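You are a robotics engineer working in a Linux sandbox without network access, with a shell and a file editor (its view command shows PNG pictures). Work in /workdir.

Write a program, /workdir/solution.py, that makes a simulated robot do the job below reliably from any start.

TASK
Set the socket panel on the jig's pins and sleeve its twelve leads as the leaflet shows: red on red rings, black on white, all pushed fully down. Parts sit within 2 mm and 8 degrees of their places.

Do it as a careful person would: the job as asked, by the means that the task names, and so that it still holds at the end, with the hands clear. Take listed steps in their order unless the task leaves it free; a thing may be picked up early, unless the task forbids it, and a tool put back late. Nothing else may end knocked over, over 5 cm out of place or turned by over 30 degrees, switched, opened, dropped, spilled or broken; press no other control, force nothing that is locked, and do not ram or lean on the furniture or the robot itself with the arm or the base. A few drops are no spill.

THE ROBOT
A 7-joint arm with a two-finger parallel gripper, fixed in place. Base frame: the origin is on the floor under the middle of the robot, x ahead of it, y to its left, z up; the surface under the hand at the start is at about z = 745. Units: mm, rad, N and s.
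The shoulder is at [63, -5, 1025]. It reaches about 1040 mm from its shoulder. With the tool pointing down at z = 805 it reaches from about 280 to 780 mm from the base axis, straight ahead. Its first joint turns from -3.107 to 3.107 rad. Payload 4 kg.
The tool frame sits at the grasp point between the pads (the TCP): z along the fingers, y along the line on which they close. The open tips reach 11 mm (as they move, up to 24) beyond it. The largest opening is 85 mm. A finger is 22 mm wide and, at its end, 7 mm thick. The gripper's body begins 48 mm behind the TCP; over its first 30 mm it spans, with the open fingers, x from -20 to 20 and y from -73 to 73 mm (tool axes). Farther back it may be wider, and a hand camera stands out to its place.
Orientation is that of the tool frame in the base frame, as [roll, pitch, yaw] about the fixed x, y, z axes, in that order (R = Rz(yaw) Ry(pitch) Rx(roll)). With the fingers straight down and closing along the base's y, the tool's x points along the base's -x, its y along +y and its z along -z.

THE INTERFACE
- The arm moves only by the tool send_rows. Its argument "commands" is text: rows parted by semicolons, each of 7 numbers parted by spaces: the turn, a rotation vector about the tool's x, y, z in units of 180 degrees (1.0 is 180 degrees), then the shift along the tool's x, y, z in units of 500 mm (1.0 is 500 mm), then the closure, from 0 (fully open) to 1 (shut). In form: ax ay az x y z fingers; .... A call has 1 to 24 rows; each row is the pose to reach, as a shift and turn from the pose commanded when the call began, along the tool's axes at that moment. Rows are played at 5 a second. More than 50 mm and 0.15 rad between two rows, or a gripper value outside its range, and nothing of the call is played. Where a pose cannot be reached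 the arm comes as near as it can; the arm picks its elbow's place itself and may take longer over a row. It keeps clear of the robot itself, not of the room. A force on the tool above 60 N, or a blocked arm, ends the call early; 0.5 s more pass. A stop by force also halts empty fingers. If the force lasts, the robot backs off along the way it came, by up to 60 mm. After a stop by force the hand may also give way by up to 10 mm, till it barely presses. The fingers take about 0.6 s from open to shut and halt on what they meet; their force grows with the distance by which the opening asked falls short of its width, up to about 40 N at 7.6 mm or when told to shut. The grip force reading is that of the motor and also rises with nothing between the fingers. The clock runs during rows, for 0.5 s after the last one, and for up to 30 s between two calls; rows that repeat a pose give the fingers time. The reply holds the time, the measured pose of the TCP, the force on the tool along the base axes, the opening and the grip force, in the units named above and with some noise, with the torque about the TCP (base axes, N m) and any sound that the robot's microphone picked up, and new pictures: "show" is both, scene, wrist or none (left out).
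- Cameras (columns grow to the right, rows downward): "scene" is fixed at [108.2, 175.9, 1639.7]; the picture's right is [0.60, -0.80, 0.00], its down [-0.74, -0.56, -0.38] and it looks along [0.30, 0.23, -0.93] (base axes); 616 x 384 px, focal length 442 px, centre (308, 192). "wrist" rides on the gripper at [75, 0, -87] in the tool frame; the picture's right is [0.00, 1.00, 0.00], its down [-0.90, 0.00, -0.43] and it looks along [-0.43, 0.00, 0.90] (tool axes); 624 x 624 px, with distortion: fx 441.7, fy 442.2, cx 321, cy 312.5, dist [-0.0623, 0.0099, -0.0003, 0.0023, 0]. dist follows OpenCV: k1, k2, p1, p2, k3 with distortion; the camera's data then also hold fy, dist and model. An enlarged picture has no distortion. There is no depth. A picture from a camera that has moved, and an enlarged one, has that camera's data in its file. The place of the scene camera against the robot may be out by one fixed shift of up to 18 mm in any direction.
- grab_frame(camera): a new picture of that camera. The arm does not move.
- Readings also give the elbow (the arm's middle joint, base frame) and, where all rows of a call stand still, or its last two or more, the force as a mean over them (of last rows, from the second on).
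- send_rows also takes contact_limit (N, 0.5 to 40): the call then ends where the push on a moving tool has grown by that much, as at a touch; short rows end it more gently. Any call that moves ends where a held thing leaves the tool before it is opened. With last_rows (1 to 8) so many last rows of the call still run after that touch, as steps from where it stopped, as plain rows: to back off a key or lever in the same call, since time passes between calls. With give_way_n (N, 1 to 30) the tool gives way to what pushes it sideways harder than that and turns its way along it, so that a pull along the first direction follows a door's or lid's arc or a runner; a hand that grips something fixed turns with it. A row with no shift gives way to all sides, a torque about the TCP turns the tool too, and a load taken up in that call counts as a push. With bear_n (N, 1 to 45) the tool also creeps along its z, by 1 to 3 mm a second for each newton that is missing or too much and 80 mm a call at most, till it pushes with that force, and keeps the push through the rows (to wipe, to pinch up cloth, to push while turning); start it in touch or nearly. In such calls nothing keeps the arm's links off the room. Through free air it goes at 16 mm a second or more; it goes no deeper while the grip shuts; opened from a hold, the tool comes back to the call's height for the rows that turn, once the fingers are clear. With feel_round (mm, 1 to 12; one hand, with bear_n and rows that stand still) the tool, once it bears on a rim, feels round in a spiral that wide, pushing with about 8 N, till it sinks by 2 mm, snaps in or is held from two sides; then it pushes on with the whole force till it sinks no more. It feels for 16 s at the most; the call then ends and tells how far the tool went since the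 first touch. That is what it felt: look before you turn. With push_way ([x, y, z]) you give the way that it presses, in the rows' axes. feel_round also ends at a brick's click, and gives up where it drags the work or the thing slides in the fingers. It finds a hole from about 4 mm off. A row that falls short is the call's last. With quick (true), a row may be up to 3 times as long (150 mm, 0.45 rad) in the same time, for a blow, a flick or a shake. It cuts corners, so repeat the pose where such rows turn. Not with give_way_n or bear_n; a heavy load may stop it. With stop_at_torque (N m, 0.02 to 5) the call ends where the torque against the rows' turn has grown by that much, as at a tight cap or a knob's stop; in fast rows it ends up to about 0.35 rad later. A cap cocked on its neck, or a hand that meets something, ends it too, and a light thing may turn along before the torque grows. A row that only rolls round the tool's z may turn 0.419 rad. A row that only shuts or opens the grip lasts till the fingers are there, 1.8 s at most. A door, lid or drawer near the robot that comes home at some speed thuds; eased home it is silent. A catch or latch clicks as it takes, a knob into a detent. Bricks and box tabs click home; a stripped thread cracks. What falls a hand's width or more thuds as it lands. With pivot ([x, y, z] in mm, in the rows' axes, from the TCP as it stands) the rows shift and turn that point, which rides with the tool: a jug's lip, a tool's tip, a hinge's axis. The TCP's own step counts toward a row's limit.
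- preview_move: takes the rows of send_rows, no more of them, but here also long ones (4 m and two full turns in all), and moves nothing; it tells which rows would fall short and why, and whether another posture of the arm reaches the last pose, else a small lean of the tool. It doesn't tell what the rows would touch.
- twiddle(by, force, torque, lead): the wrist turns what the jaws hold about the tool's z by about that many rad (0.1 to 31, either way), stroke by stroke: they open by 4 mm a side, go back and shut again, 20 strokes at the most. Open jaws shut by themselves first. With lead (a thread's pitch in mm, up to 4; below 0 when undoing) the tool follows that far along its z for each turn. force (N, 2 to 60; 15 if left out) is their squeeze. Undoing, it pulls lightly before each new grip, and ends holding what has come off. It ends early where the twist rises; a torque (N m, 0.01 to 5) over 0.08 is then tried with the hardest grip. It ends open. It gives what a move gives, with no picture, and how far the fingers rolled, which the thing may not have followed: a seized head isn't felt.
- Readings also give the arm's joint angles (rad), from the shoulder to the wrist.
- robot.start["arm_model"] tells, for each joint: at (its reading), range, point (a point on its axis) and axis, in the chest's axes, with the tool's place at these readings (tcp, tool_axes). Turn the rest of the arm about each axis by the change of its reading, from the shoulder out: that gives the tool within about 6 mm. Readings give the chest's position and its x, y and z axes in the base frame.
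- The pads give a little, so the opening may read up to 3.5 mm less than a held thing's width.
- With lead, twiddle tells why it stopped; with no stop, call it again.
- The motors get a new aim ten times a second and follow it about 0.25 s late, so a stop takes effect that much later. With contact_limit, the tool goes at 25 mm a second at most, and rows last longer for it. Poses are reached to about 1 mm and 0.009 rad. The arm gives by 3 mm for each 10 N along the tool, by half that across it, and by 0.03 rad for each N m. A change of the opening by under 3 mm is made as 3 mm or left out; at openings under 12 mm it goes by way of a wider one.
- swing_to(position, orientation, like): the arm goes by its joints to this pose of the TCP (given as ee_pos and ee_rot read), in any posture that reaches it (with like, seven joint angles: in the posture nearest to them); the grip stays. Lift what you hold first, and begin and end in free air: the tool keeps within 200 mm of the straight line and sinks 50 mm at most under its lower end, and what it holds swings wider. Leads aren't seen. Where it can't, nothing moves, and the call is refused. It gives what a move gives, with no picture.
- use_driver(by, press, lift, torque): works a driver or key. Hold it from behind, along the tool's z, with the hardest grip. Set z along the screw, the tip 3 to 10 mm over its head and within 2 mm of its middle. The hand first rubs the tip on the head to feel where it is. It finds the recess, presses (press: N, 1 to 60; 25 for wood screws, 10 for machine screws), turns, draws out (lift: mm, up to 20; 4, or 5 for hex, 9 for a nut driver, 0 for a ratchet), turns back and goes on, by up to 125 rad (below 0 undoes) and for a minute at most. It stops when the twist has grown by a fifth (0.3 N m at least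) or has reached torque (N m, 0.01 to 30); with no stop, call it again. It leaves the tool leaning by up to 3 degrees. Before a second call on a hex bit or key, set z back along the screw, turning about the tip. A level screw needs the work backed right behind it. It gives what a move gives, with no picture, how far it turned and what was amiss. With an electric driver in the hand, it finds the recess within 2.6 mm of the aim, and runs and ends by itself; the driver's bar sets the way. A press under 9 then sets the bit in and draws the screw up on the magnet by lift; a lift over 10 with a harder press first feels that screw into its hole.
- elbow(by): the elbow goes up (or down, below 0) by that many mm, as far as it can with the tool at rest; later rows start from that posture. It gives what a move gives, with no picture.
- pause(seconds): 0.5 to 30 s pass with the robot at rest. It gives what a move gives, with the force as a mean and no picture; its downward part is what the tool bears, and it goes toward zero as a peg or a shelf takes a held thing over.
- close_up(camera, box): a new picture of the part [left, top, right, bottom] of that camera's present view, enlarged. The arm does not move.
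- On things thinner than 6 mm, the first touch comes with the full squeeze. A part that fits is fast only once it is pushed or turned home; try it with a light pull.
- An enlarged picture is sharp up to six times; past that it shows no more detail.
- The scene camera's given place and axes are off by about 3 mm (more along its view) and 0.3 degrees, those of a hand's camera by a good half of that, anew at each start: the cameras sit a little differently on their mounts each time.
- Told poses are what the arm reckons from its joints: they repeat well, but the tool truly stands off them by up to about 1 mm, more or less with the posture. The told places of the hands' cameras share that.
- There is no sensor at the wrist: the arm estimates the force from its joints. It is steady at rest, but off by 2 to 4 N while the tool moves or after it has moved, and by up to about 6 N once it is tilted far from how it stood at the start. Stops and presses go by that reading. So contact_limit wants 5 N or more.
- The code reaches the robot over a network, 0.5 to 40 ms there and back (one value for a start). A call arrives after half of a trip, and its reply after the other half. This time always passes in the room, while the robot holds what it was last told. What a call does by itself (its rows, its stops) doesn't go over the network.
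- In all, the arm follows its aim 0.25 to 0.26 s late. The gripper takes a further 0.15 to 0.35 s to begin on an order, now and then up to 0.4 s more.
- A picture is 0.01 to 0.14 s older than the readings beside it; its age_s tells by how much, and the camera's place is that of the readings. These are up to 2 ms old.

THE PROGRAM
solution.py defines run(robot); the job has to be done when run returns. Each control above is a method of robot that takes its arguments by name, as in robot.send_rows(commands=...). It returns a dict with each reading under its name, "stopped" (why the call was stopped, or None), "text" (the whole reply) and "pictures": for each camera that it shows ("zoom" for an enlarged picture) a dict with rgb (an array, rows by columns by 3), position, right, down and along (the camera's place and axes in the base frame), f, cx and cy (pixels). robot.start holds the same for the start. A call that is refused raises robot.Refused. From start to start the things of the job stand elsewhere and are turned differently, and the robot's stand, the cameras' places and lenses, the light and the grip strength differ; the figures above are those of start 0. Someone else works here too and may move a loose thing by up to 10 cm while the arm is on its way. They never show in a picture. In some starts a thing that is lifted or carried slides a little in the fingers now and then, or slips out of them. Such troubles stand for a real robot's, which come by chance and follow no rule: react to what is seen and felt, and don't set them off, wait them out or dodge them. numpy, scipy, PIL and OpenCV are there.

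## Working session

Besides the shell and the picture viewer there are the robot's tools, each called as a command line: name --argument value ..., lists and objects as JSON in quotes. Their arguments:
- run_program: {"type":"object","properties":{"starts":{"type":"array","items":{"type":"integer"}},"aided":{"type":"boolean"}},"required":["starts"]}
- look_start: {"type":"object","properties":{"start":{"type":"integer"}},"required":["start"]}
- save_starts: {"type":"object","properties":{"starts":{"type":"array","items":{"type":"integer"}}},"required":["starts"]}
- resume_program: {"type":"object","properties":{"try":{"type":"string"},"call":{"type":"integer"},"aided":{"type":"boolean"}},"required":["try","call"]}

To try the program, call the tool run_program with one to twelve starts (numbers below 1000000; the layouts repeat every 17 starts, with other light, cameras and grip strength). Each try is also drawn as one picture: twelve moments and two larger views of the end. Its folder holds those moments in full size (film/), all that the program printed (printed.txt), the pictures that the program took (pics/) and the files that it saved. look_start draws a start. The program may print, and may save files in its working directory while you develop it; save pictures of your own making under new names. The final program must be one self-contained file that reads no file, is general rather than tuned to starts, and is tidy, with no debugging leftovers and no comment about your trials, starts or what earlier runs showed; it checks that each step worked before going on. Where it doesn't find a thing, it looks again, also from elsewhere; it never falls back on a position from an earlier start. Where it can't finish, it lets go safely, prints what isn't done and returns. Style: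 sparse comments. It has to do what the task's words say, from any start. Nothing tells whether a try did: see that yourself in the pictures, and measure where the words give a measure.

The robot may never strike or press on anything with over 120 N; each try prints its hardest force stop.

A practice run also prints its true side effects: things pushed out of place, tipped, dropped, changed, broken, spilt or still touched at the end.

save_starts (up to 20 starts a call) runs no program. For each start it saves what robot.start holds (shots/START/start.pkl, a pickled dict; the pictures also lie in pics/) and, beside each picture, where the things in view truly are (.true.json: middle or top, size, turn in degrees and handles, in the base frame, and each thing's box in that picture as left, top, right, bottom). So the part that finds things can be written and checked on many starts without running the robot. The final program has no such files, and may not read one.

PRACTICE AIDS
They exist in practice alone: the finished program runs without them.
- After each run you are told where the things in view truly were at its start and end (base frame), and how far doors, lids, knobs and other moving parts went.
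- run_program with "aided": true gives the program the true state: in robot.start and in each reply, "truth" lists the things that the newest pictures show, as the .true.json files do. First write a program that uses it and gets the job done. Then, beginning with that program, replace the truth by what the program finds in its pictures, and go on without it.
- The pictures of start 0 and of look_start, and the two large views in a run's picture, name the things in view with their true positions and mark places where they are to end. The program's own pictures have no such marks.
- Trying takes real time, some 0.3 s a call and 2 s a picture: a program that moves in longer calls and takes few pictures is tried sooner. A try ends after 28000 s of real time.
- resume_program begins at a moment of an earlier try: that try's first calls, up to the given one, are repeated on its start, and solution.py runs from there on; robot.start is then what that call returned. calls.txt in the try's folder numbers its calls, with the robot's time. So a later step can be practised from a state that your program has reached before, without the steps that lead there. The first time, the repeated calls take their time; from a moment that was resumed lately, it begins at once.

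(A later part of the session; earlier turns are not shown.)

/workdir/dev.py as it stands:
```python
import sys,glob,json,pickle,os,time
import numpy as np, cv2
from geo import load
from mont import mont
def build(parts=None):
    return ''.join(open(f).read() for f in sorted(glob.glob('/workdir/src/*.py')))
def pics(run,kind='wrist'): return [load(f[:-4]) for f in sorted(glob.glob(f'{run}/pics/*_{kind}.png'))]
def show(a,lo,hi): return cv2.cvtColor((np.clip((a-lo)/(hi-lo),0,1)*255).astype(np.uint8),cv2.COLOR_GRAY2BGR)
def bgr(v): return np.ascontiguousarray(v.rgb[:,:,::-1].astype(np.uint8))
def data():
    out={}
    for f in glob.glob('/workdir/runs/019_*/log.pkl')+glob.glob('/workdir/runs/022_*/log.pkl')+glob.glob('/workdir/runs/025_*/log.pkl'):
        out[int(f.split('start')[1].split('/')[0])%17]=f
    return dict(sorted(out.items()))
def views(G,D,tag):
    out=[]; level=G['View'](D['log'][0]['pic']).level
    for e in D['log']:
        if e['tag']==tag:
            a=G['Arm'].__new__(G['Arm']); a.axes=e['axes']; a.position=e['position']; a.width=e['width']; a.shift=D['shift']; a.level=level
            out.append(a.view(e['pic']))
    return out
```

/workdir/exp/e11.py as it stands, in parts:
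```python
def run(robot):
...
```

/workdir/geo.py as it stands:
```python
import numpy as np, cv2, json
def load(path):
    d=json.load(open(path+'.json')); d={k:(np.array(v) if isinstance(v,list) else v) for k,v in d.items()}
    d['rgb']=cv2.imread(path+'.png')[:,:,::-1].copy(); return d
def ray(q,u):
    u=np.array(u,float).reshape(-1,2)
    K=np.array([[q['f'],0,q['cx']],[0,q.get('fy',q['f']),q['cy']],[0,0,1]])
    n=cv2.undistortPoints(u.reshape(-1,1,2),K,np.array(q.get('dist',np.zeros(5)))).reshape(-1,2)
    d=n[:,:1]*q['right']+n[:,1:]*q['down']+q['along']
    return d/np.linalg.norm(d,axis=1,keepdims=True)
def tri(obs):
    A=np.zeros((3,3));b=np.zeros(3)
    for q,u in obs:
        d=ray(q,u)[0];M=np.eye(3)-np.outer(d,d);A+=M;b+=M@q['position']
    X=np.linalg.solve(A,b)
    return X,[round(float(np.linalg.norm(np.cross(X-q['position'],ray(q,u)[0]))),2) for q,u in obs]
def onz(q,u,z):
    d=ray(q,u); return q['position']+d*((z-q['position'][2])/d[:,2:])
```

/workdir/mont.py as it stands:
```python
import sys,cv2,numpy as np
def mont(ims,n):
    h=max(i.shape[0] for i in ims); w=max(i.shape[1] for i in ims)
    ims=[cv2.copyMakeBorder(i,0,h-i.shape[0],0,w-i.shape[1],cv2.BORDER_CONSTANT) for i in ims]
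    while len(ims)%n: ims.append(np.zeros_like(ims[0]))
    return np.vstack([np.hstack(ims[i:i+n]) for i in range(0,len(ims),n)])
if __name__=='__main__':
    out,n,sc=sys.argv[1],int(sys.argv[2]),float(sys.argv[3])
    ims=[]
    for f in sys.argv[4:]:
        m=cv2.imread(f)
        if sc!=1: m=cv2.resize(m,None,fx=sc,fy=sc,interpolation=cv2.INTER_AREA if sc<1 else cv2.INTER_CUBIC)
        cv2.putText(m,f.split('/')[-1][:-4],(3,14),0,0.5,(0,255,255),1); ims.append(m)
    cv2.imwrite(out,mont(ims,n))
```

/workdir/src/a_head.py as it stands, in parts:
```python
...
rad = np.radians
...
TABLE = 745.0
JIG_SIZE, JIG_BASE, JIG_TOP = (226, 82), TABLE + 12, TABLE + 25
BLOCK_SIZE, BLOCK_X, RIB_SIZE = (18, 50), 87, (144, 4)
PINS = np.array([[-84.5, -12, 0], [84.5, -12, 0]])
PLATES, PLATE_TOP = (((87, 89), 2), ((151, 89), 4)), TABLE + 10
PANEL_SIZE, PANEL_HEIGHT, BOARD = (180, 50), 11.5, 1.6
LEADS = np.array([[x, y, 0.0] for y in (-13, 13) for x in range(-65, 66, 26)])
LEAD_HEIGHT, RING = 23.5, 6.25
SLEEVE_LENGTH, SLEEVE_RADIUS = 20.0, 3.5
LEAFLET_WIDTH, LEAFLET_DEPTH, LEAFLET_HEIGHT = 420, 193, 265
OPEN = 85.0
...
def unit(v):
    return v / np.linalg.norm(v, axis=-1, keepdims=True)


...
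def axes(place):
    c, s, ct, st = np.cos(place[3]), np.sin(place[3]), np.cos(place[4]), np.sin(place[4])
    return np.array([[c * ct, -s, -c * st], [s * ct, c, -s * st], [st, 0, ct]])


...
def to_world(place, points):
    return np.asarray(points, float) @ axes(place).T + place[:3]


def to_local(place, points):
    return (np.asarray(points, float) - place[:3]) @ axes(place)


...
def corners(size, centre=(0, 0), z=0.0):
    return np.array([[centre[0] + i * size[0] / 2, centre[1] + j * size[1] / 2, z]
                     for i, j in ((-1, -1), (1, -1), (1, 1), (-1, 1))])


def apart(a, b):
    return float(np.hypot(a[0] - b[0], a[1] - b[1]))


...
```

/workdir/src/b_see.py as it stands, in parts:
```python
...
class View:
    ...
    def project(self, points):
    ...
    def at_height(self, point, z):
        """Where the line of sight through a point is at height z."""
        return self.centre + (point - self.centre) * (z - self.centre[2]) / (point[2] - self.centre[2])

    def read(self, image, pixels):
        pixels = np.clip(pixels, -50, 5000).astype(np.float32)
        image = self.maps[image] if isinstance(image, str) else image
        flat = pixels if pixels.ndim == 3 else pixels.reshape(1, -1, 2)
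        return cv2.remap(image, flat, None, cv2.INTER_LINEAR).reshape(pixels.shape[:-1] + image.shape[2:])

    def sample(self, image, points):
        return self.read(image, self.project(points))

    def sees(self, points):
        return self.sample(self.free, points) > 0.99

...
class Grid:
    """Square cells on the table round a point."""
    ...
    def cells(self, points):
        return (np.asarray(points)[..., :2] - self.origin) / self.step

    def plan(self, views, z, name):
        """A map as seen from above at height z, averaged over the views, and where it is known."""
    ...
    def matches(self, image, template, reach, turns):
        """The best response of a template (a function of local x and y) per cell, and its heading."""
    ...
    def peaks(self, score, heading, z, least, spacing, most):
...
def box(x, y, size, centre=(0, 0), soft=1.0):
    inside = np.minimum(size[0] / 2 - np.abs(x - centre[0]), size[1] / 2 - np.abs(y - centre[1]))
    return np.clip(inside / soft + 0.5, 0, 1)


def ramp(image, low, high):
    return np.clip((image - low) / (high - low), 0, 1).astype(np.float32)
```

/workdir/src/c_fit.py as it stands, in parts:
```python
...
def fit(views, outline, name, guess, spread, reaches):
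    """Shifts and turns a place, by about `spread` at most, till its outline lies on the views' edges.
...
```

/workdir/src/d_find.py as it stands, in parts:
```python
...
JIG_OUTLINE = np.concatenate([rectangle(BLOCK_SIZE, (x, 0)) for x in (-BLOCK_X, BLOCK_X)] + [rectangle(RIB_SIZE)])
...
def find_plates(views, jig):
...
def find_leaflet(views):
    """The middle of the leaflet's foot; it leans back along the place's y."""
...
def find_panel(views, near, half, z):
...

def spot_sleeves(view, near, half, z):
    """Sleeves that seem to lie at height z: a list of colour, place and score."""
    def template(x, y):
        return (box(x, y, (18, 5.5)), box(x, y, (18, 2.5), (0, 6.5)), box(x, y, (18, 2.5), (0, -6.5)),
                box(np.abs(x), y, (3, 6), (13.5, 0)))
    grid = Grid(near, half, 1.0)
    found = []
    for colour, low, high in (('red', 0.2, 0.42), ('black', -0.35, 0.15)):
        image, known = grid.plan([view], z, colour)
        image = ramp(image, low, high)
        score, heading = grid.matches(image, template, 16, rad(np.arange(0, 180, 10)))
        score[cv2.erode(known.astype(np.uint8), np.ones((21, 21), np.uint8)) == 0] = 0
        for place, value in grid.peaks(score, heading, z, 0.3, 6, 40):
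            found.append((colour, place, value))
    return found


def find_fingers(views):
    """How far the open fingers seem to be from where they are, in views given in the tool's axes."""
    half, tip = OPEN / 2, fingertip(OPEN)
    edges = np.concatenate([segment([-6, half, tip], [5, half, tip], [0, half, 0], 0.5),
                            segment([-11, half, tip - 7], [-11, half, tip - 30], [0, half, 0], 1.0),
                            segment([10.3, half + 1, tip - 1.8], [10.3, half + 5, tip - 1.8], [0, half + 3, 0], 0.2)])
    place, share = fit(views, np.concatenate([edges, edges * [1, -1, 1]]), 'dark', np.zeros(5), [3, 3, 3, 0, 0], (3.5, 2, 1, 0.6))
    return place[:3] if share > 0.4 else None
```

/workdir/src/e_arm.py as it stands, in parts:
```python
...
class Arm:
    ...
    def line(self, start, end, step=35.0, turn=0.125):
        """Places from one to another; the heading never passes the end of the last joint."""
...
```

View /workdir/v/a.png

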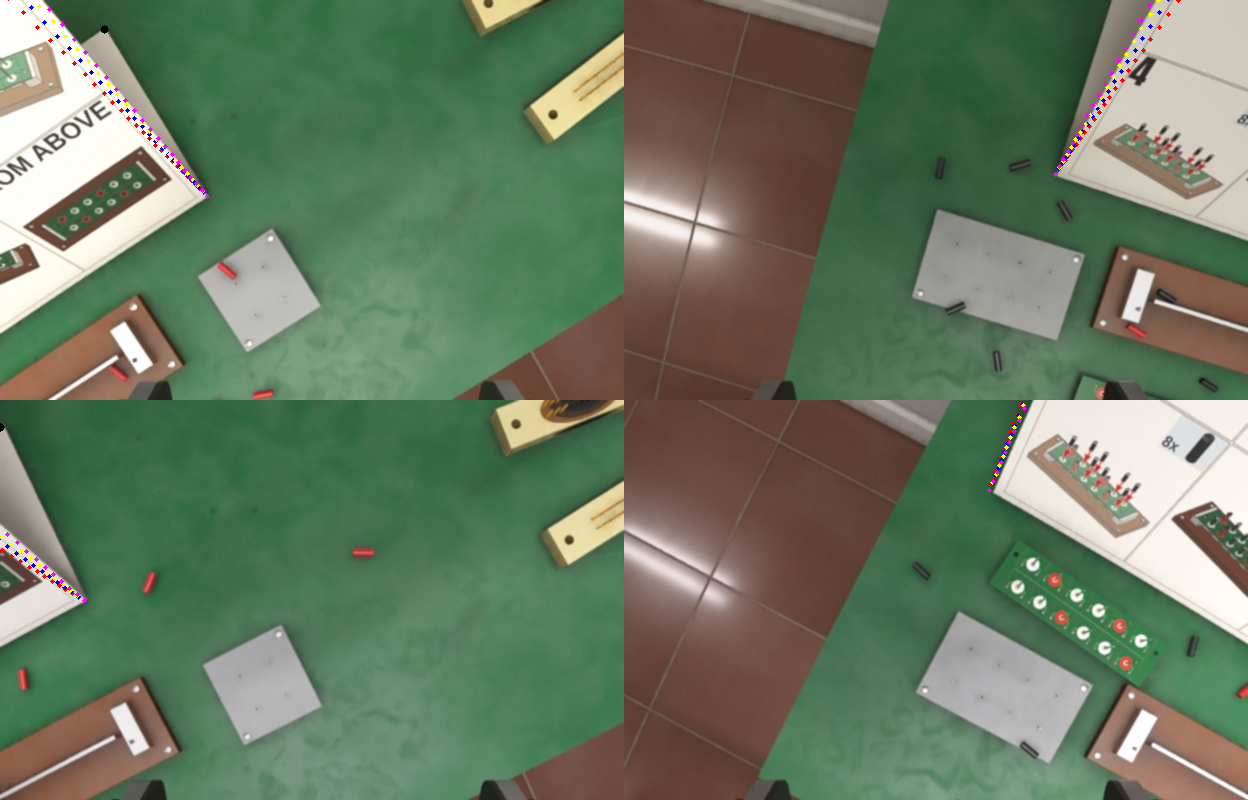

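```bash
cd /workdir && cat > src/f_world.py <<'E'

# ---------------------------------------------------------------- what stands on the table

class Sleeve:
    def __init__(self, colour, place):
        self.colour, self.place = colour, place


class World:
    """The things seen so far, as columns that stand on the table."""

    def __init__(self):
        self.jig = self.panel = self.leaflet = self.grid = None
        self.plates, self.sleeves, self.sleeved = [], [], {}

    def leads(self):
        return to_world(self.panel, LEADS)

    def floors(self):
        """What a sleeve can lie on, highest first: place, size and top."""
        floors = [(self.jig, JIG_SIZE, JIG_BASE)] + [(place, size, PLATE_TOP) for place, size, _ in self.plates]
        if self.panel is not None:
            floors.append((self.panel, PANEL_SIZE, self.panel[2]))
        return sorted(floors, key=lambda floor: -floor[2])

    def floor(self, point, margin=0.0):
        for place, size, top in self.floors():
            if (np.abs(to_local(place, point[:3])[:2]) < np.divide(size, 2) + margin).all():
                return top
        return TABLE

    def columns(self, without=None):
        """Rows of x, y, heading, half length, half width and top."""
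        rows = []

        def add(place, spots, size, top):
            for x, y, _ in to_world(place, [[*spot[:2], 0] for spot in spots]):
                rows.append((x, y, place[3], size[0] / 2, size[1] / 2, top))
        add(self.jig, [(0, 0)], JIG_SIZE, JIG_BASE)
        add(self.jig, [(-BLOCK_X, 0), (BLOCK_X, 0)], BLOCK_SIZE, JIG_TOP)
        add(self.jig, [(0, 0)], RIB_SIZE, JIG_TOP)
        add(self.jig, PINS, (4.5, 4.5), PIN_TOP)
        add(self.jig, corners(np.subtract(JIG_SIZE, 16)), (6, 6), JIG_BASE + 2.5)
        for place, size, count in self.plates:
            add(place, [(0, 0)], size, PLATE_TOP)
            add(place, [(32 * (i + 0.5 - count / 2), y) for i in range(count) for y in (-18, 18)], (2, 2), PLATE_TOP + 7)
            add(place, corners(np.subtract(size, 14))[::2], (6, 6), PLATE_TOP + 2.5)
        if self.panel is not None and without is not self.panel:
            add(self.panel, [(0, 0)], PANEL_SIZE, self.panel[2])
            for i, lead in enumerate(LEADS):
                add(self.panel, [lead], (7, 7) if i in self.sleeved else (2, 2), self.panel[2] + LEAD_HEIGHT)
        for sleeve in self.sleeves:
            if sleeve is not without:
                add(sleeve.place, [(0, 0)], (SLEEVE_LENGTH, 2 * SLEEVE_RADIUS), sleeve.place[2] + SLEEVE_RADIUS)
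        return np.array(rows)

    def leaflet_gap(self, points):
        if self.leaflet is None:
            return np.full(points.shape[:-1], np.inf)
        x, y, z = np.moveaxis(to_local(self.leaflet, points), -1, 0)
        return np.max([np.abs(x) - LEAFLET_WIDTH / 2, z * np.sin(LEAFLET_LEAN) - y * np.cos(LEAFLET_LEAN),
                       y - LEAFLET_DEPTH, z - LEAFLET_HEIGHT], axis=0)

    def tall_gap(self, points):
        """How far points are from the leaflet and from things that are not part of the job."""
        i, j = np.clip(self.grid.cells(points).round().astype(int), 0, self.grid.n - 1).T
        return min(self.leaflet_gap(points).min(), np.maximum(self.to_clutter[j, i], points[:, 2] - CLUTTER_TOP).min())

    def map_clutter(self, views):
        """Marks what covers the table in every view and is none of the known things."""
        self.grid = grid = Grid(self.jig, 700, 5)
        points = grid.points(TABLE)
        green, seen = np.zeros((2, grid.n, grid.n), bool)
        for view in views:
            visible = view.sees(points) & ~self.behind_leaflet(view, points)
            green |= visible & (view.sample('green', points) > 0.07)
            seen |= visible
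        table = np.zeros(green.shape, np.uint8)
        cv2.fillConvexPoly(table, cv2.convexHull(cv2.findNonZero(opened(green, 5))), 1)
        known = np.zeros(green.shape, np.uint8)
        for place, size, _ in self.floors():
            cv2.fillConvexPoly(known, grid.cells(to_world(place, corners(np.add(size, 40)))).round().astype(np.int32), 1)
        clutter = opened(seen & ~green & (known == 0) & (cv2.erode(table, np.ones((5, 5), np.uint8)) > 0), 5)
        self.to_clutter = cv2.distanceTransform(1 - clutter, cv2.DIST_L2, 5) * grid.step - 15
        self.to_edge = cv2.distanceTransform(table, cv2.DIST_L2, 5) * grid.step

    def behind_leaflet(self, view, points):
        steps = np.linspace(0, 0.8, 17).reshape(-1, *[1] * points.ndim)
        return self.leaflet_gap(points + steps * (view.centre - points)).min(axis=0) < 4

    def on_table(self, point, margin):
        i, j = np.clip(self.grid.cells(point).round().astype(int), 0, self.grid.n - 1)
        return self.to_edge[j, i] > margin and self.to_clutter[j, i] > 0


def opened(mask, size):
    return cv2.morphologyEx(mask.astype(np.uint8), cv2.MORPH_OPEN, np.ones((size, size), np.uint8))


def gap(columns, points, most=25.0):
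    """How far the nearest point is from the columns; below zero where one is inside."""
    points = points[points[:, 2] < columns[:, 5].max(initial=0) + most]
    if not len(points):
        return most
    low, high = points.min(axis=0), points.max(axis=0)
    reach = np.hypot(columns[:, 3], columns[:, 4])[:, None] + most
    near = (columns[:, :2] + reach > low[:2]).all(axis=1) & (columns[:, :2] - reach < high[:2]).all(axis=1)
    x, y, heading, length, width, top = columns[near & (columns[:, 5] + most > low[2])].T[:, :, None]
    dx, dy = points[:, 0] - x, points[:, 1] - y
    out = np.array([np.abs(dx * np.cos(heading) + dy * np.sin(heading)) - length,
                    np.abs(dy * np.cos(heading) - dx * np.sin(heading)) - width, points[:, 2] - top])
    distance = np.linalg.norm(np.maximum(out, 0), axis=0) + np.minimum(out.max(axis=0), 0)
    return float(distance.min(initial=most))


def settle_sleeve(views, world, colour, guess):
    """Fits a sleeve that the first view shows at guess, trying each thing that it may lie on."""
    best, best_share = None, 0.0
    for top in {TABLE, *(floor[2] for floor in world.floors())}:
        place = np.r_[views[0].at_height(guess[:3], top + SLEEVE_RADIUS), guess[3], 0]
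        if top in (world.floor(place, 4), world.floor(place, -4)):
            place, share = fit(views, sleeve_outline, colour, place, [3, 3, 0, 0.3, 0], (4, 2.5, 1.5, 1))
            if share > best_share and top in (world.floor(place, 2), world.floor(place, -2)):
                best, best_share = place, share
    return best, best_share


def find_sleeves(views, world):
    spotted = []
    for view in views:
        middle = view.at_height(view.centre + view.axes[2], TABLE)
        for colour, guess, score in spot_sleeves(view, middle, 1.1 * (view.centre[2] - TABLE), TABLE + SLEEVE_RADIUS):
            if world.on_table(guess, 0) and not world.behind_leaflet(view, guess[:3]):
                spotted.append((score * unit(view.centre - guess[:3])[2], colour, guess, view))
    sleeves = []
    for score, colour, guess, view in sorted(spotted, key=lambda spot: -spot[0]):
        if all(apart(view.at_height(guess[:3], other.place[2]), other.place) > 6 for other in sleeves):
            others = [other for other in views if other is not view and unit(other.centre - guess[:3])[2] > 0.7]
            place, share = settle_sleeve([view] + others, world, colour, guess)
            if share > 0.5 and all(apart(place, other.place) > 5 for other in sleeves):
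                sleeves.append(Sleeve(colour, place))
                sleeves[-1].score = (round(score, 2), round(share, 2))
    return sleeves
E
sed -i 's/^JIG_SIZE, JIG_BASE, JIG_TOP = (226, 82), TABLE + 12, TABLE + 25/JIG_SIZE, JIG_BASE, JIG_TOP, PIN_TOP = (226, 82), TABLE + 12, TABLE + 25, TABLE + 33/; s/^LEAFLET_WIDTH, LEAFLET_DEPTH, LEAFLET_HEIGHT = 420, 193, 265/LEAFLET_WIDTH, LEAFLET_DEPTH, LEAFLET_HEIGHT, LEAFLET_LEAN = 420, 193, 265, rad(26)\nCLUTTER_TOP = TABLE + 130/' src/a_head.py
cat > t7.py <<'E'
from dev import *
exec(build())
W={}
for k,f in data().items():
    if len(sys.argv)>1 and str(k) not in sys.argv[1:]: continue
    D=pickle.load(open(f,'rb')); V=views(globals(),D,'survey'); t0=time.time()
    w=World(); w.jig=fit(V,JIG_OUTLINE,'white',D['jig'],[5,5,0,.05,0],(3,1.5,1))[0]; w.jig[2]=JIG_TOP
    c=f'/tmp/w{k}.pkl'
    if os.path.exists(c): w.panel,w.leaflet,w.plates=pickle.load(open(c,'rb'))
    else:
        w.panel=find_panel(V,w.jig,420,TABLE+PANEL_HEIGHT); w.panel[2]=TABLE+PANEL_HEIGHT; w.leaflet=find_leaflet(V); w.plates=find_plates(V,w.jig); pickle.dump((w.panel,w.leaflet,w.plates),open(c,'wb'))
    t0=time.time(); w.map_clutter(V); t1=time.time(); w.sleeves=find_sleeves(V,w); t2=time.time()
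    T=[t for t in D['truth'] if 'sleeve' in t['name']]; used=set(); errs=[]; out=[]
    for s in w.sleeves:
        d=[apart(s.place,t['centre']) for t in T]; i=int(np.argmin(d))
        if d[i]<6 and s.colour in T[i]['name'] and i not in used:
            used.add(i); errs.append((d[i],abs(s.place[2]-T[i]['centre'][2]),*s.score))
            if d[i]>2.5 or errs[-1][1]>2: out.append(('off',s.colour,np.round(s.place[:3]-T[i]['centre'],1).tolist(),s.score))
        else: out.append(('false',s.colour,np.round(to_local(w.jig,s.place[:3])).tolist(),s.score))
    for i,t in enumerate(T):
        if i not in used: out.append(('MISS',t['name'][5:10],np.round(to_local(w.jig,t['centre'])).tolist()))
    e=np.array(errs); print(k,len(used),'/',len(T),'max',e[:,0].max().round(1),'min score',e[:,2:].min(0),f'{t1-t0:.1f}s {t2-t1:.1f}s',str(out).replace('np.float64',''))
    pickle.dump(dict(jig=w.jig,panel=w.panel,leaflet=w.leaflet,plates=w.plates,sleeves=[(s.colour,s.place) for s in w.sleeves],to_clutter=w.to_clutter,to_edge=w.to_edge),open(f'/tmp/world{k}.pkl','wb'))
E
python t7.py
```

```text
0 12 / 12 max 1.6 min score [0.65 0.78] 0.5s 22.2s [('false', 'black', [-79.0, -92.0, -22.0], ((0.45), 0.68)), ('false', 'black', [-118.0, 45.0, -22.0], ((0.45), 0.56)), ('false', 'black', [125.0, -78.0, -22.0], ((0.41), 0.54))]
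1 12 / 12 max 3.7 min score [0.66 0.58] 0.4s 21.5s [('off', 'red', [1.4, 3.4, 0.5], ((0.99), 0.58)), ('off', 'black', [1.1, 2.3, -0.5], ((0.93), 0.92)), ('off', 'black', [0.3, 3.0, -0.5], ((0.66), 0.85)), ('false', 'red', [-69.0, -36.0, -10.0], ((0.49), 0.51))]
2 12 / 12 max 3.2 min score [0.72 0.61] 0.4s 20.8s [('off', 'red', [0.8, 2.4, 0.5], ((0.98), 0.65)), ('off', 'black', [0.0, 3.2, -12.5], ((0.91), 0.79)), ('false', 'black', [-315.0, -137.0, -22.0], ((0.37), 0.57)), ('false', 'red', [-27.0, -80.0, -22.0], ((0.33), 0.51))]
3 12 / 12 max 3.5 min score [0.86 0.85] 0.4s 24.7s [('off', 'black', [-2.6, -2.4, -0.5], ((0.96), 0.99)), ('off', 'red', [-2.6, -0.4, -0.5], ((0.94), 0.98)), ('off', 'black', [-2.9, -0.4, -0.5], ((0.94), 0.91)), ('off', 'red', [-2.8, 0.2, -0.5], ((0.92), 1.0)), ('off', 'black', [-2.4, -1.1, -0.5], ((0.91), 0.85)), ('off', 'black', [-2.2, -1.2, 0.5], ((0.9), 0.89)), ('off', 'black', [-2.4, -0.8, 0.5], ((0.86), 0.96)), ('false', 'black', [-113.0, 35.0, -22.0], ((0.57), 0.53))]
4 12 / 12 max 2.2 min score [0.39 0.74] 0.4s 23.1s [('false', 'red', [-26.0, 75.0, -22.0], ((0.38), 0.65)), ('false', 'black', [-113.0, -33.0, -22.0], ((0.38), 0.51)), ('false', 'red', [-81.0, 66.0, -22.0], ((0.37), 0.59)), ('false', 'black', [-114.0, 34.0, -22.0], ((0.32), 0.53))]
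5 12 / 12 max 3.5 min score [0.61 0.6 ] 0.4s 22.8s [('off', 'red', [1.6, -2.5, -0.5], ((0.94), 0.86)), ('off', 'red', [1.5, -3.2, -0.5], ((0.9), 0.68)), ('off', 'black', [1.9, -2.1, -0.5], ((0.88), 0.72)), ('false', 'black', [204.0, -72.0, -10.0], ((0.43), 0.54)), ('false', 'red', [-14.0, 89.0, -22.0], ((0.4), 0.62)), ('false', 'black', [-113.0, 34.0, -22.0], ((0.3), 0.54))]
6 12 / 12 max 2.3 min score [0.57 0.57] 0.4s 21.1s [('false', 'black', [-114.0, -33.0, -22.0], ((0.58), 0.55)), ('false', 'black', [-36.0, -103.0, -22.0], ((0.55), 0.56)), ('false', 'black', [-52.0, -103.0, -22.0], ((0.54), 0.53)), ('false', 'black', [-89.0, -105.0, -22.0], ((0.53), 0.69)), ('false', 'black', [-138.0, -108.0, -22.0], ((0.51), 0.81)), ('false', 'black', [-116.0, -107.0, -22.0], ((0.5), 0.74)), ('false', 'black', [-163.0, -109.0, -22.0], ((0.49), 0.54)), ('false', 'black', [-155.0, -109.0, -22.0], ((0.49), 0.78)), ('false', 'black', [-95.0, -106.0, -22.0], ((0.48), 0.67)), ('false', 'black', [-76.0, -104.0, -22.0], ((0.47), 0.54)), ('false', 'black', [-207.0, -184.0, -22.0], ((0.46), 0.52)), ('false', 'black', [-129.0, -107.0, -22.0], ((0.46), 0.79)), ('false', 'red', [102.0, -127.0, -22.0], ((0.45), 0.54)), ('false', 'black', [-103.0, -106.0, -22.0], ((0.44), 0.79)), ('false', 'black', [-121.0, -107.0, -22.0], ((0.44), 0.82)), ('false', 'black', [-178.0, -62.0, -12.0], ((0.41), 0.52))]
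7 12 / 12 max 2.0 min score [0.66 0.59] 0.3s 17.5s [('false', 'black', [-78.0, -64.0, -22.0], ((0.4), 0.52)), ('false', 'red', [-25.0, 57.0, -22.0], ((0.39), 0.55)), ('false', 'black', [-210.0, -140.0, -22.0], ((0.34), 0.52))]
8 12 / 12 max 1.8 min score [0.81 0.72] 0.4s 20.1s [('false', 'black', [-97.0, -144.0, -22.0], ((0.54), 0.64)), ('false', 'black', [-75.0, -138.0, -22.0], ((0.53), 0.58)), ('false', 'black', [-90.0, -67.0, -22.0], ((0.51), 0.53)), ('false', 'black', [-67.0, -136.0, -22.0], ((0.5), 0.59)), ('false', 'black', [-90.0, -142.0, -22.0], ((0.49), 0.59)), ('false', 'black', [-59.0, -134.0, -22.0], ((0.45), 0.58)), ('false', 'black', [-80.0, -139.0, -22.0], ((0.45), 0.54)), ('false', 'red', [255.0, 56.0, -22.0], ((0.44), 0.53)), ('false', 'red', [156.0, -140.0, -22.0], ((0.39), 0.59)), ('false', 'red', [256.0, 45.0, -22.0], ((0.37), 0.54))]
10 12 / 12 max 2.3 min score [0.48 0.63] 0.4s 20.6s [('false', 'black', [-97.0, 94.0, -22.0], ((0.43), 0.51)), ('false', 'red', [269.0, -149.0, -22.0], ((0.39), 0.54))]
11 12 / 12 max 1.1 min score [0.67 0.56] 0.4s 24.0s [('false', 'red', [218.0, -60.0, -12.0], ((0.48), 0.58)), ('false', 'black', [-5.0, -82.0, -10.0], ((0.42), 0.61)), ('false', 'black', [7.0, -83.0, -22.0], ((0.38), 0.66))]
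12 12 / 12 max 2.0 min score [0.76 0.73] 0.4s 18.5s [('false', 'black', [-225.0, 30.0, -22.0], ((0.49), 0.57)), ('false', 'black', [97.0, -175.0, -22.0], ((0.38), 0.51)), ('false', 'black', [-130.0, -120.0, -22.0], ((0.38), 0.56)), ('false', 'black', [-19.0, 47.0, -22.0], ((0.28), 0.53))]
13 12 / 12 max 4.5 min score [0.69 0.55] 0.4s 22.3s [('off', 'red', [0.4, 2.8, -0.5], ((0.93), 0.95)), ('off', 'black', [-2.8, 3.5, -0.5], ((0.9), 0.89)), ('off', 'black', [-2.4, 1.6, -0.5], ((0.88), 0.55)), ('off', 'black', [-2.6, 1.8, -0.5], ((0.74), 0.84))]
14 12 / 12 max 1.8 min score [0.83 0.65] 0.4s 19.9s [('false', 'black', [-113.0, -33.0, -22.0], ((0.53), 0.51)), ('false', 'black', [133.0, 102.0, -22.0], ((0.45), 0.52)), ('false', 'red', [40.0, 64.0, -22.0], ((0.43), 0.56)), ('false', 'black', [161.0, -99.0, -22.0], ((0.36), 0.51))]
15 12 / 12 max 2.5 min score [0.48 0.51] 0.3s 17.7s [('false', 'black', [-95.0, -110.0, -22.0], ((0.46), 0.8)), ('false', 'red', [20.0, -74.0, -22.0], ((0.43), 0.54)), ('false', 'black', [-78.0, -111.0, -22.0], ((0.42), 0.75)), ('false', 'black', [-86.0, -111.0, -22.0], ((0.42), 0.74)), ('false', 'black', [-252.0, -1.0, -12.0], ((0.42), 0.53)), ('false', 'black', [-101.0, -109.0, -22.0], ((0.39), 0.75)), ('false', 'red', [184.0, -139.0, -22.0], ((0.39), 0.54))]
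16 12 / 12 max 1.3 min score [0.61 0.77] 0.3s 21.3s [('false', 'red', [48.0, -109.0, -22.0], ((0.47), 0.51)), ('false', 'black', [-325.0, -45.0, -22.0], ((0.4), 0.53)), ('false', 'black', [-113.0, 33.0, -22.0], ((0.39), 0.57)), ('false', 'black', [-97.0, -80.0, -22.0], ((0.38), 0.54)), ('false', 'black', [-336.0, -44.0, -22.0], ((0.37), 0.55)), ('false', 'black', [-108.0, -77.0, -22.0], ((0.35), 0.51)), ('false', 'black', [-112.0, -33.0, -22.0], ((0.32), 0.52))]
```

```bash
cd /workdir && cat > t8.py <<'E'
from dev import *
exec(build())
ims=[]; rows=[]
def world(k):
    w=World(); d=pickle.load(open(f'/tmp/world{k}.pkl','rb')); w.__dict__.update(d); w.sleeves=[Sleeve(*s) for s in d['sleeves']]; w.grid=Grid(w.jig,700,5); return w
for k in (2,4,6,8,10,15):
    D=pickle.load(open(data()[k],'rb')); V=views(globals(),D,'survey'); w=world(k)
    T=[t for t in D['truth'] if 'sleeve' in t['name']]
    for n,s in enumerate(w.sleeves):
        true=min(apart(s.place,t['centre']) for t in T)<5
        if n<10 or (not true and n>15): continue
        cs=[]
        for v in V:
            u=v.project(s.place[:3])
            if not v.sees(s.place[None,:3])[0]: continue
            c=cv2.getRectSubPix(bgr(v),(50,50),tuple(map(float,u))); cs.append(cv2.resize(c,None,fx=2,fy=2,interpolation=cv2.INTER_CUBIC))
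        cs=(cs+[cs[0]*0]*2)[:2]; im=np.hstack(cs); cv2.putText(im,f"{k} {s.colour} {'T' if true else 'F'}",(2,12),0,.45,(0,255,255),1); ims.append(im)
cv2.imwrite('v/a.png',mont(ims,6))
E
python t8.py
```

```text
(no output)
```

View /workdir/v/a.png

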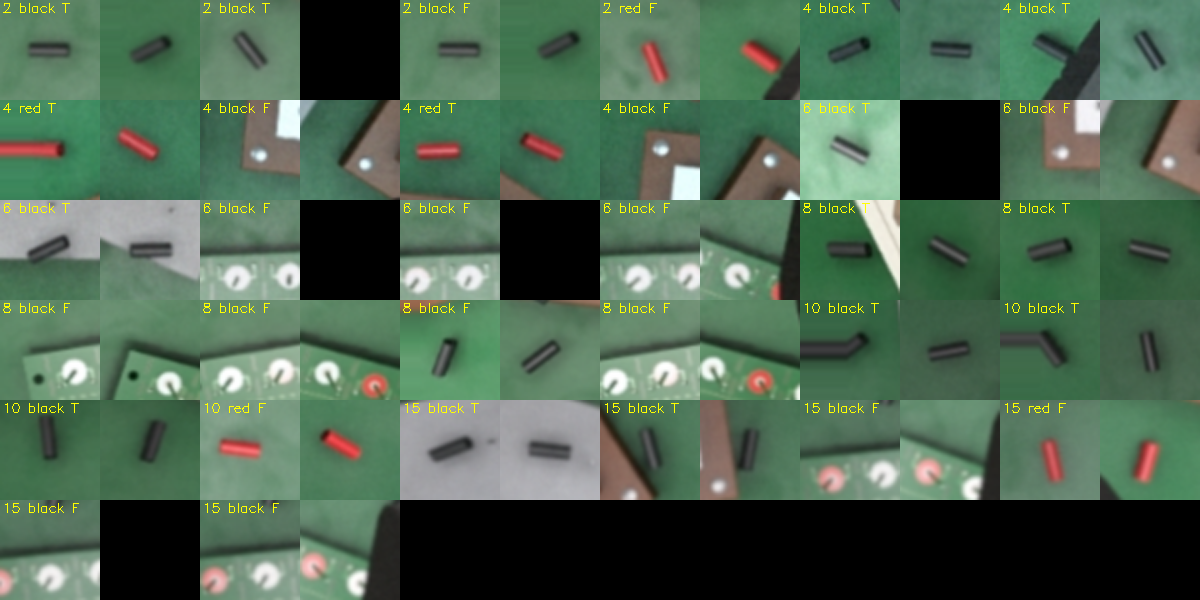

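```bash
cd /workdir && cat >> dev.py <<'E'
def world(G,k):
    w=G['World'](); d=pickle.load(open(f'/tmp/world{k}.pkl','rb')); w.__dict__.update(d); w.sleeves=[G['Sleeve'](*s) for s in d['sleeves']]; w.grid=G['Grid'](w.jig,700,5); return w
E
cat > t9.py <<'E'
from dev import *
exec(build())
R=[]
for k in data():
    D=pickle.load(open(data()[k],'rb')); V=views(globals(),D,'survey'); w=world(globals(),k)
    T=[t for t in D['truth'] if 'sleeve' in t['name']]
    for s in w.sleeves:
        d=[apart(s.place,t['centre']) for t in T]; i=np.argmin(d); true=d[i]<4.6 and s.colour in T[i]['name']
        if not true and d[i]<12: continue
        P=to_world(s.place,[[x,y,0] for x in np.linspace(-7,7,8) for y in (-2,-1,0,1,2)])
        f=[[np.median(v.sample(n,P)) for n in ('green','brown','red','black')] for v in V if v.sees(P).all()]
        if f: R.append((k,s.colour,true,*np.mean(f,0)))
for c in ('red','black'):
    for t in (True,False):
        A=np.array([r[3:] for r in R if r[1]==c and r[2]==t])
        if len(A): print(c,t,len(A),'\n',np.percentile(A,[0,5,50,95,100],axis=0).round(2).T)
import cProfile,pstats
cProfile.run('find_sleeves(V,w)','/tmp/p'); pstats.Stats('/tmp/p').sort_stats('cumtime').print_stats(12)
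E
python t9.py | grep -v '^$' | cut -c1-150
```

```text
red True 68 
 [[-1.89 -1.65 -1.37 -1.09 -0.96]
 [-0.05 -0.04 -0.01  0.04  0.05]
 [ 0.46  0.48  0.53  0.58  0.61]
 [-1.78 -1.7  -1.48 -1.31 -1.28]]
black True 129 
 [[-0.06 -0.04  0.01  0.05  0.09]
 [-0.17 -0.14 -0.05 -0.    0.05]
 [-0.17 -0.14 -0.06 -0.    0.03]
 [-0.14 -0.03  0.27  0.59  0.71]]
black False 35 
 [[-0.28 -0.21  0.17  0.2   0.24]
 [-0.35 -0.31 -0.23  0.15  0.18]
 [-0.64 -0.54 -0.42  0.01  0.1 ]
 [-0.61 -0.56  0.02  0.14  0.17]]
Tue Dec 29 06:50:07 2026    /tmp/p
         569467 function calls in 18.254 seconds
   Ordered by: cumulative time
   List reduced from 171 to 12 due to restriction <12>
   ncalls  tottime  percall  cumtime  percall filename:lineno(function)
        1    0.000    0.000   18.254   18.254 {built-in method builtins.exec}
        1    0.000    0.000   18.254   18.254 <string>:1(<module>)
        1    0.001    0.001   18.254   18.254 <string>:722(find_sleeves)
        3    0.016    0.005   17.343    5.781 <string>:380(spot_sleeves)
        6    0.329    0.055   16.104    2.684 <string>:183(matches)
      432   15.364    0.036   15.364    0.036 {filter2D}
        6    0.021    0.004    1.165    0.194 <string>:172(plan)
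     4546    0.998    0.000    1.133    0.000 <string>:118(project)
       58    0.001    0.000    0.891    0.015 <string>:710(settle_sleeve)
       63    0.067    0.001    0.850    0.013 <string>:269(fit)
    13280    0.419    0.000    0.419    0.000 {method 'reduce' of 'numpy.ufunc' objects}
```

```bash
cd /workdir && python - <<'E'
s=open('src/d_find.py').read()
old=s[s.index("def spot_sleeves"):s.index("def find_fingers")]
new='''def spot_sleeves(view, near, half, z):
    """Sleeves that seem to lie at height z: a list of colour, place and score."""
    def template(x, y):
        return (box(x, y, (18, 5.5), soft=1.5), box(x, y, (18, 2.5), (0, 6.5), 1.5), box(x, y, (18, 2.5), (0, -6.5), 1.5),
                box(np.abs(x), y, (3, 6), (13.5, 0), 1.5))
    grid = Grid(near, half, 1.5)
    found = []
    for colour, low, high in (('red', 0.2, 0.42), ('black', -0.35, 0.15)):
        image, known = grid.plan([view], z, colour)
        score, heading = grid.matches(ramp(image, low, high), template, 16.5, rad(np.arange(0, 180, 15)))
        score[cv2.erode(known.astype(np.uint8), np.ones((11, 11), np.uint8)) == 0] = 0
        found += [(colour, place, value) for place, value in grid.peaks(score, heading, z, 0.3, 5, 60)]
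    return found


def centre_line(place, count=9):
    return to_world(place, np.linspace(-7, 7, count)[:, None] * [1, 0, 0])


def has_colour(views, colour, place):
    inside = to_world(place, [[x, y, 0] for x in range(-7, 8, 2) for y in (-2, -1, 1, 2)])
    seen = [[np.median(view.sample(name, inside)[view.sees(inside)]) for name in ('red', 'green', 'brown', 'black')]
            for view in views if view.sees(inside).mean() > 0.5]
    if not seen:
        return False
    red, green, brown, black = np.median(seen, axis=0)
    return red > 0.3 if colour == 'red' else abs(green) < 0.12 and brown < 0.09 and black > -0.5


'''
s=s.replace(old,new); open('src/d_find.py','w').write(s)
s=open('src/f_world.py').read()
old=s[s.index("def find_sleeves"):]
new='''def find_sleeves(views, world):
    """The loose sleeves, the clearest first."""
    def is_new(line):
        return all(np.linalg.norm((line[:, None] - centre_line(other.place))[..., :2], axis=2).min() > 4.5
                   for other in sleeves)
    spotted, sleeves = [], []
    for view in views:
        middle = view.at_height(view.centre + view.axes[2], TABLE)
        for colour, guess, score in spot_sleeves(view, middle, view.centre[2] - TABLE, TABLE + SLEEVE_RADIUS):
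            if world.on_table(guess, 0) and not world.behind_leaflet(view, guess[:3]):
                spotted.append((score * unit(view.centre - guess[:3])[2], colour, guess, view))
    for score, colour, guess, view in sorted(spotted, key=lambda spot: -spot[0]):
        if is_new(guess[None, :3]) and has_colour([view], colour, guess):
            near = [view] + [other for other in views if other is not view and unit(other.centre - guess[:3])[2] > 0.7]
            place, share = settle_sleeve(near, world, colour, guess)
            if share > 0.5 and is_new(centre_line(place)) and has_colour(near, colour, place):
                sleeves.append(Sleeve(colour, place))
                sleeves[-1].score = (round(score, 2), round(share, 2))
    return sleeves
'''
s=s.replace(old,new); open('src/f_world.py','w').write(s)
E
python t7.py | cut -c1-420
```

```text
0 12 / 12 max 1.6 min score [0.64 0.78] 0.4s 4.9s []
1 12 / 12 max 3.7 min score [0.65 0.58] 0.3s 5.7s [('off', 'red', [1.3, 3.5, 0.5], ((0.98), 0.62)), ('off', 'black', [1.1, 2.3, -0.5], ((0.9), 0.92)), ('off', 'black', [0.3, 3.1, -0.5], ((0.65), 0.85))]
2 12 / 12 max 3.2 min score [0.67 0.64] 0.5s 5.5s [('off', 'black', [-0.0, 3.2, -12.5], ((0.89), 0.79))]
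3 12 / 12 max 3.5 min score [0.86 0.86] 0.3s 6.4s [('off', 'black', [-2.6, -2.4, -0.5], ((0.96), 0.99)), ('off', 'black', [-2.9, -0.4, -0.5], ((0.91), 0.9)), ('off', 'red', [-2.6, -0.4, -0.5], ((0.9), 0.98)), ('off', 'black', [-2.4, -1.1, -0.5], ((0.9), 0.86)), ('off', 'red', [-2.8, 0.2, -0.5], ((0.88), 1.0)), ('off', 'black', [-2.4, -0.8, 0.5], ((0.86), 0.96)), ('off', 'black', [-2.2, -1.2, 0.5], ((0.86), 0.87))]
4 12 / 12 max 2.2 min score [0.37 0.73] 0.4s 5.9s [('false', 'black', [-59.0, 5.0, -10.0], ((0.3), 0.51))]
5 12 / 12 max 2.9 min score [0.64 0.6 ] 0.4s 6.1s [('off', 'red', [1.6, -2.4, -0.5], ((0.92), 0.86)), ('off', 'black', [1.9, -2.1, -0.5], ((0.87), 0.72)), ('false', 'black', [204.0, -72.0, -10.0], ((0.42), 0.53))]
6 12 / 12 max 2.1 min score [0.57 0.6 ] 0.4s 6.0s [('false', 'black', [-114.0, -33.0, -22.0], ((0.57), 0.55)), ('false', 'black', [-36.0, -102.0, -22.0], ((0.49), 0.54))]
7 12 / 12 max 2.2 min score [0.65 0.63] 0.3s 5.2s []
8 12 / 12 max 1.8 min score [0.78 0.74] 0.3s 5.0s []
10 12 / 12 max 2.3 min score [0.48 0.64] 0.4s 7.0s []
11 12 / 12 max 1.1 min score [0.61 0.56] 0.4s 7.1s []
12 12 / 12 max 2.0 min score [0.75 0.76] 0.3s 6.0s []
13 12 / 12 max 4.4 min score [0.66 0.51] 0.4s 5.9s [('off', 'red', [0.4, 2.8, -0.5], ((0.89), 0.95)), ('off', 'black', [-2.1, 1.9, -0.5], ((0.87), 0.51)), ('off', 'black', [-2.8, 3.4, -0.5], ((0.86), 0.9)), ('off', 'black', [-2.6, 1.9, -0.5], ((0.7), 0.93))]
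14 12 / 12 max 1.8 min score [0.85 0.74] 0.4s 6.7s []
15 12 / 12 max 2.4 min score [0.61 0.51] 0.3s 6.4s [('false', 'black', [-44.0, -113.0, -22.0], ((0.34), 0.69))]
16 12 / 12 max 1.3 min score [0.6  0.77] 0.3s 5.9s []
```

```bash
cd /workdir && cat > t10.py <<'E'
from dev import *
exec(build())
for k in (1,3,13,5,11):
    D=pickle.load(open(data()[k],'rb')); print(k,D['shift'].round(2))
    V=views(globals(),D,'survey'); T=[t for t in D['truth'] if 'sleeve' in t['name']]
    for e,v in zip([e for e in D['log'] if e['tag']=='survey'],V):
        p=e['pic']; errs=[]
        w=world(globals(),k)
        for s in w.sleeves[:12]:
            if not v.sees(centre_line(s.place)).all(): continue
            t=min(T,key=lambda t:apart(s.place,t['centre'])); g=s.place.copy(); g[2]=round(t['centre'][2]/2)*2+.5
            q,sh=fit([v],sleeve_outline,s.colour,g,[3,3,0,.3,0],(3,2,1))
            if sh>.7: errs.append((q[:3]-t['centre'])*[1,1,0]@e['axes'])
        print('  ',((np.array(p['position'])-e['position'])@e['axes']).round(2),p.get('age_s'),len(errs),np.mean(errs,0).round(1) if errs else '',np.std(errs,0).round(1) if errs else '')
E
python t10.py
```

```text
1 [ 1.3  -0.87 -0.07]
   [ 75.58  -0.41 -88.26] 0.022 4 [ 1.9 -1.8  0.7] [0.4 0.5 0.2]
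   [ 75.47  -0.43 -88.19] 0.039 11 [ 1.9 -1.4  0.7] [0.4 0.3 0.2]
   [ 7.566e+01 -2.000e-02 -8.780e+01] 0.023 8 [ 1.2 -0.8  0.4] [0.4 0.3 0.1]
3 [ 0.12 -0.14  1.7 ]
   [ 7.518e+01 -8.000e-02 -8.832e+01] 0.081 4 [-1.9 -0.7 -0.7] [0.4 0.4 0.2]
   [ 7.514e+01 -6.000e-02 -8.819e+01] 0.079 9 [-1.6 -1.6 -0.6] [0.2 0.5 0.1]
   [ 74.9   -0.14 -88.2 ] 0.105 6 [-1.8 -2.1 -0.7] [0.5 0.4 0.2]
13 [ 0.26  1.43 -0.49]
   [ 75.4   -0.11 -88.01] 0.033 6 [ 1.4 -3.8  0.5] [0.5 0.6 0.2]
   [ 75.58   0.19 -87.96] 0.024 10 [ 1.  -1.8  0.4] [0.3 0.2 0.1]
   [ 75.26  -0.13 -87.67] 0.029 8 [ 0.5 -2.1  0.2] [0.3 0.8 0.1]
5 [-0.14  0.15  3.74]
   [ 75.45   0.28 -87.58] 0.096 9 [-0.5  0.6 -0.2] [0.5 0.7 0.2]
   [ 75.62  -0.93 -88.05] 0.118 10 [-0.7  2.4 -0.3] [0.6 0.8 0.2]
   [ 75.43  -0.18 -87.84] 0.11 5 [0.4 0.6 0.2] [0.4 0.7 0.1]
11 [-0.85  1.41 -0.27]
   [ 7.564e+01  1.000e-02 -8.762e+01] 0.029 6 [ 0.1 -0.2  0.1] [0.5 0.5 0.2]
   [ 75.51  -0.35 -87.89] 0.028 9 [-0.2  0.2 -0.1] [0.5 0.8 0.2]
   [ 75.04  -0.33 -87.84] 0.031 6 [ 0.1 -0.7  0. ] [0.4 0.3 0.2]
```

```bash
cd /workdir && cat > t11.py <<'E'
from dev import *
exec(build())
ims=[]
for k in data():
    D=pickle.load(open(data()[k],'rb')); V=views(globals(),D,'survey'); w=world(globals(),k)
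    g=np.stack(np.meshgrid(np.arange(-130,130,.65),np.arange(65,-65,-.65)),-1); P=to_world(w.jig,np.dstack([g,np.full(g.shape[:2],-10)]))
    im=np.ascontiguousarray(V[1].sample(V[1].rgb,P)[:,:,::-1].astype(np.uint8)); cv2.putText(im,str(k),(2,14),0,.5,(0,255,255),1); ims.append(im)
    print(k,[(t['name'][5:8],np.round(to_local(w.jig,t['centre'])).astype(int).tolist()) for t in D['truth'] if 'sleeve' in t['name'] and t['centre'][2]>750])
cv2.imwrite('v/a.png',mont(ims,3))
E
python t11.py
```

```text
0 [('bla', [50, -17, -9])]
1 [('bla', [-250, -66, -11]), ('red', [205, 11, -11]), ('red', [58, -15, -10]), ('red', [-72, -35, -10]), ('bla', [-54, 6, -9])]
2 [('bla', [-262, -8, -11]), ('bla', [-147, -47, -11]), ('bla', [-112, 0, -9]), ('red', [-2, -19, -9]), ('red', [41, -15, -10])]
3 [('bla', [-169, -60, -12])]
4 [('bla', [-201, -62, -11])]
5 [('bla', [24, 29, -9]), ('bla', [-53, 19, -9]), ('bla', [-181, -29, -11])]
6 [('bla', [-52, -16, -9]), ('bla', [-173, -59, -11]), ('bla', [-1, -10, -9]), ('bla', [68, -13, -10]), ('red', [31, 27, -9])]
7 [('bla', [-223, 20, -11]), ('bla', [-253, -15, -11]), ('red', [202, -32, -11]), ('red', [42, -10, -9])]
8 [('bla', [-99, -37, -9]), ('bla', [84, 37, -9])]
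10 [('red', [-41, 36, -10])]
11 [('bla', [-172, -15, -11]), ('red', [-44, 16, -9]), ('red', [224, -58, -11])]
12 [('bla', [-99, -40, -10]), ('red', [-13, -16, -9])]
13 [('bla', [-51, -9, -9]), ('bla', [17, 13, -9]), ('bla', [-8, -17, -9]), ('red', [61, 16, -9])]
14 [('bla', [-25, -15, -9]), ('bla', [62, -13, -10]), ('red', [-78, 38, -9])]
15 [('bla', [-258, -3, -11])]
16 []
```

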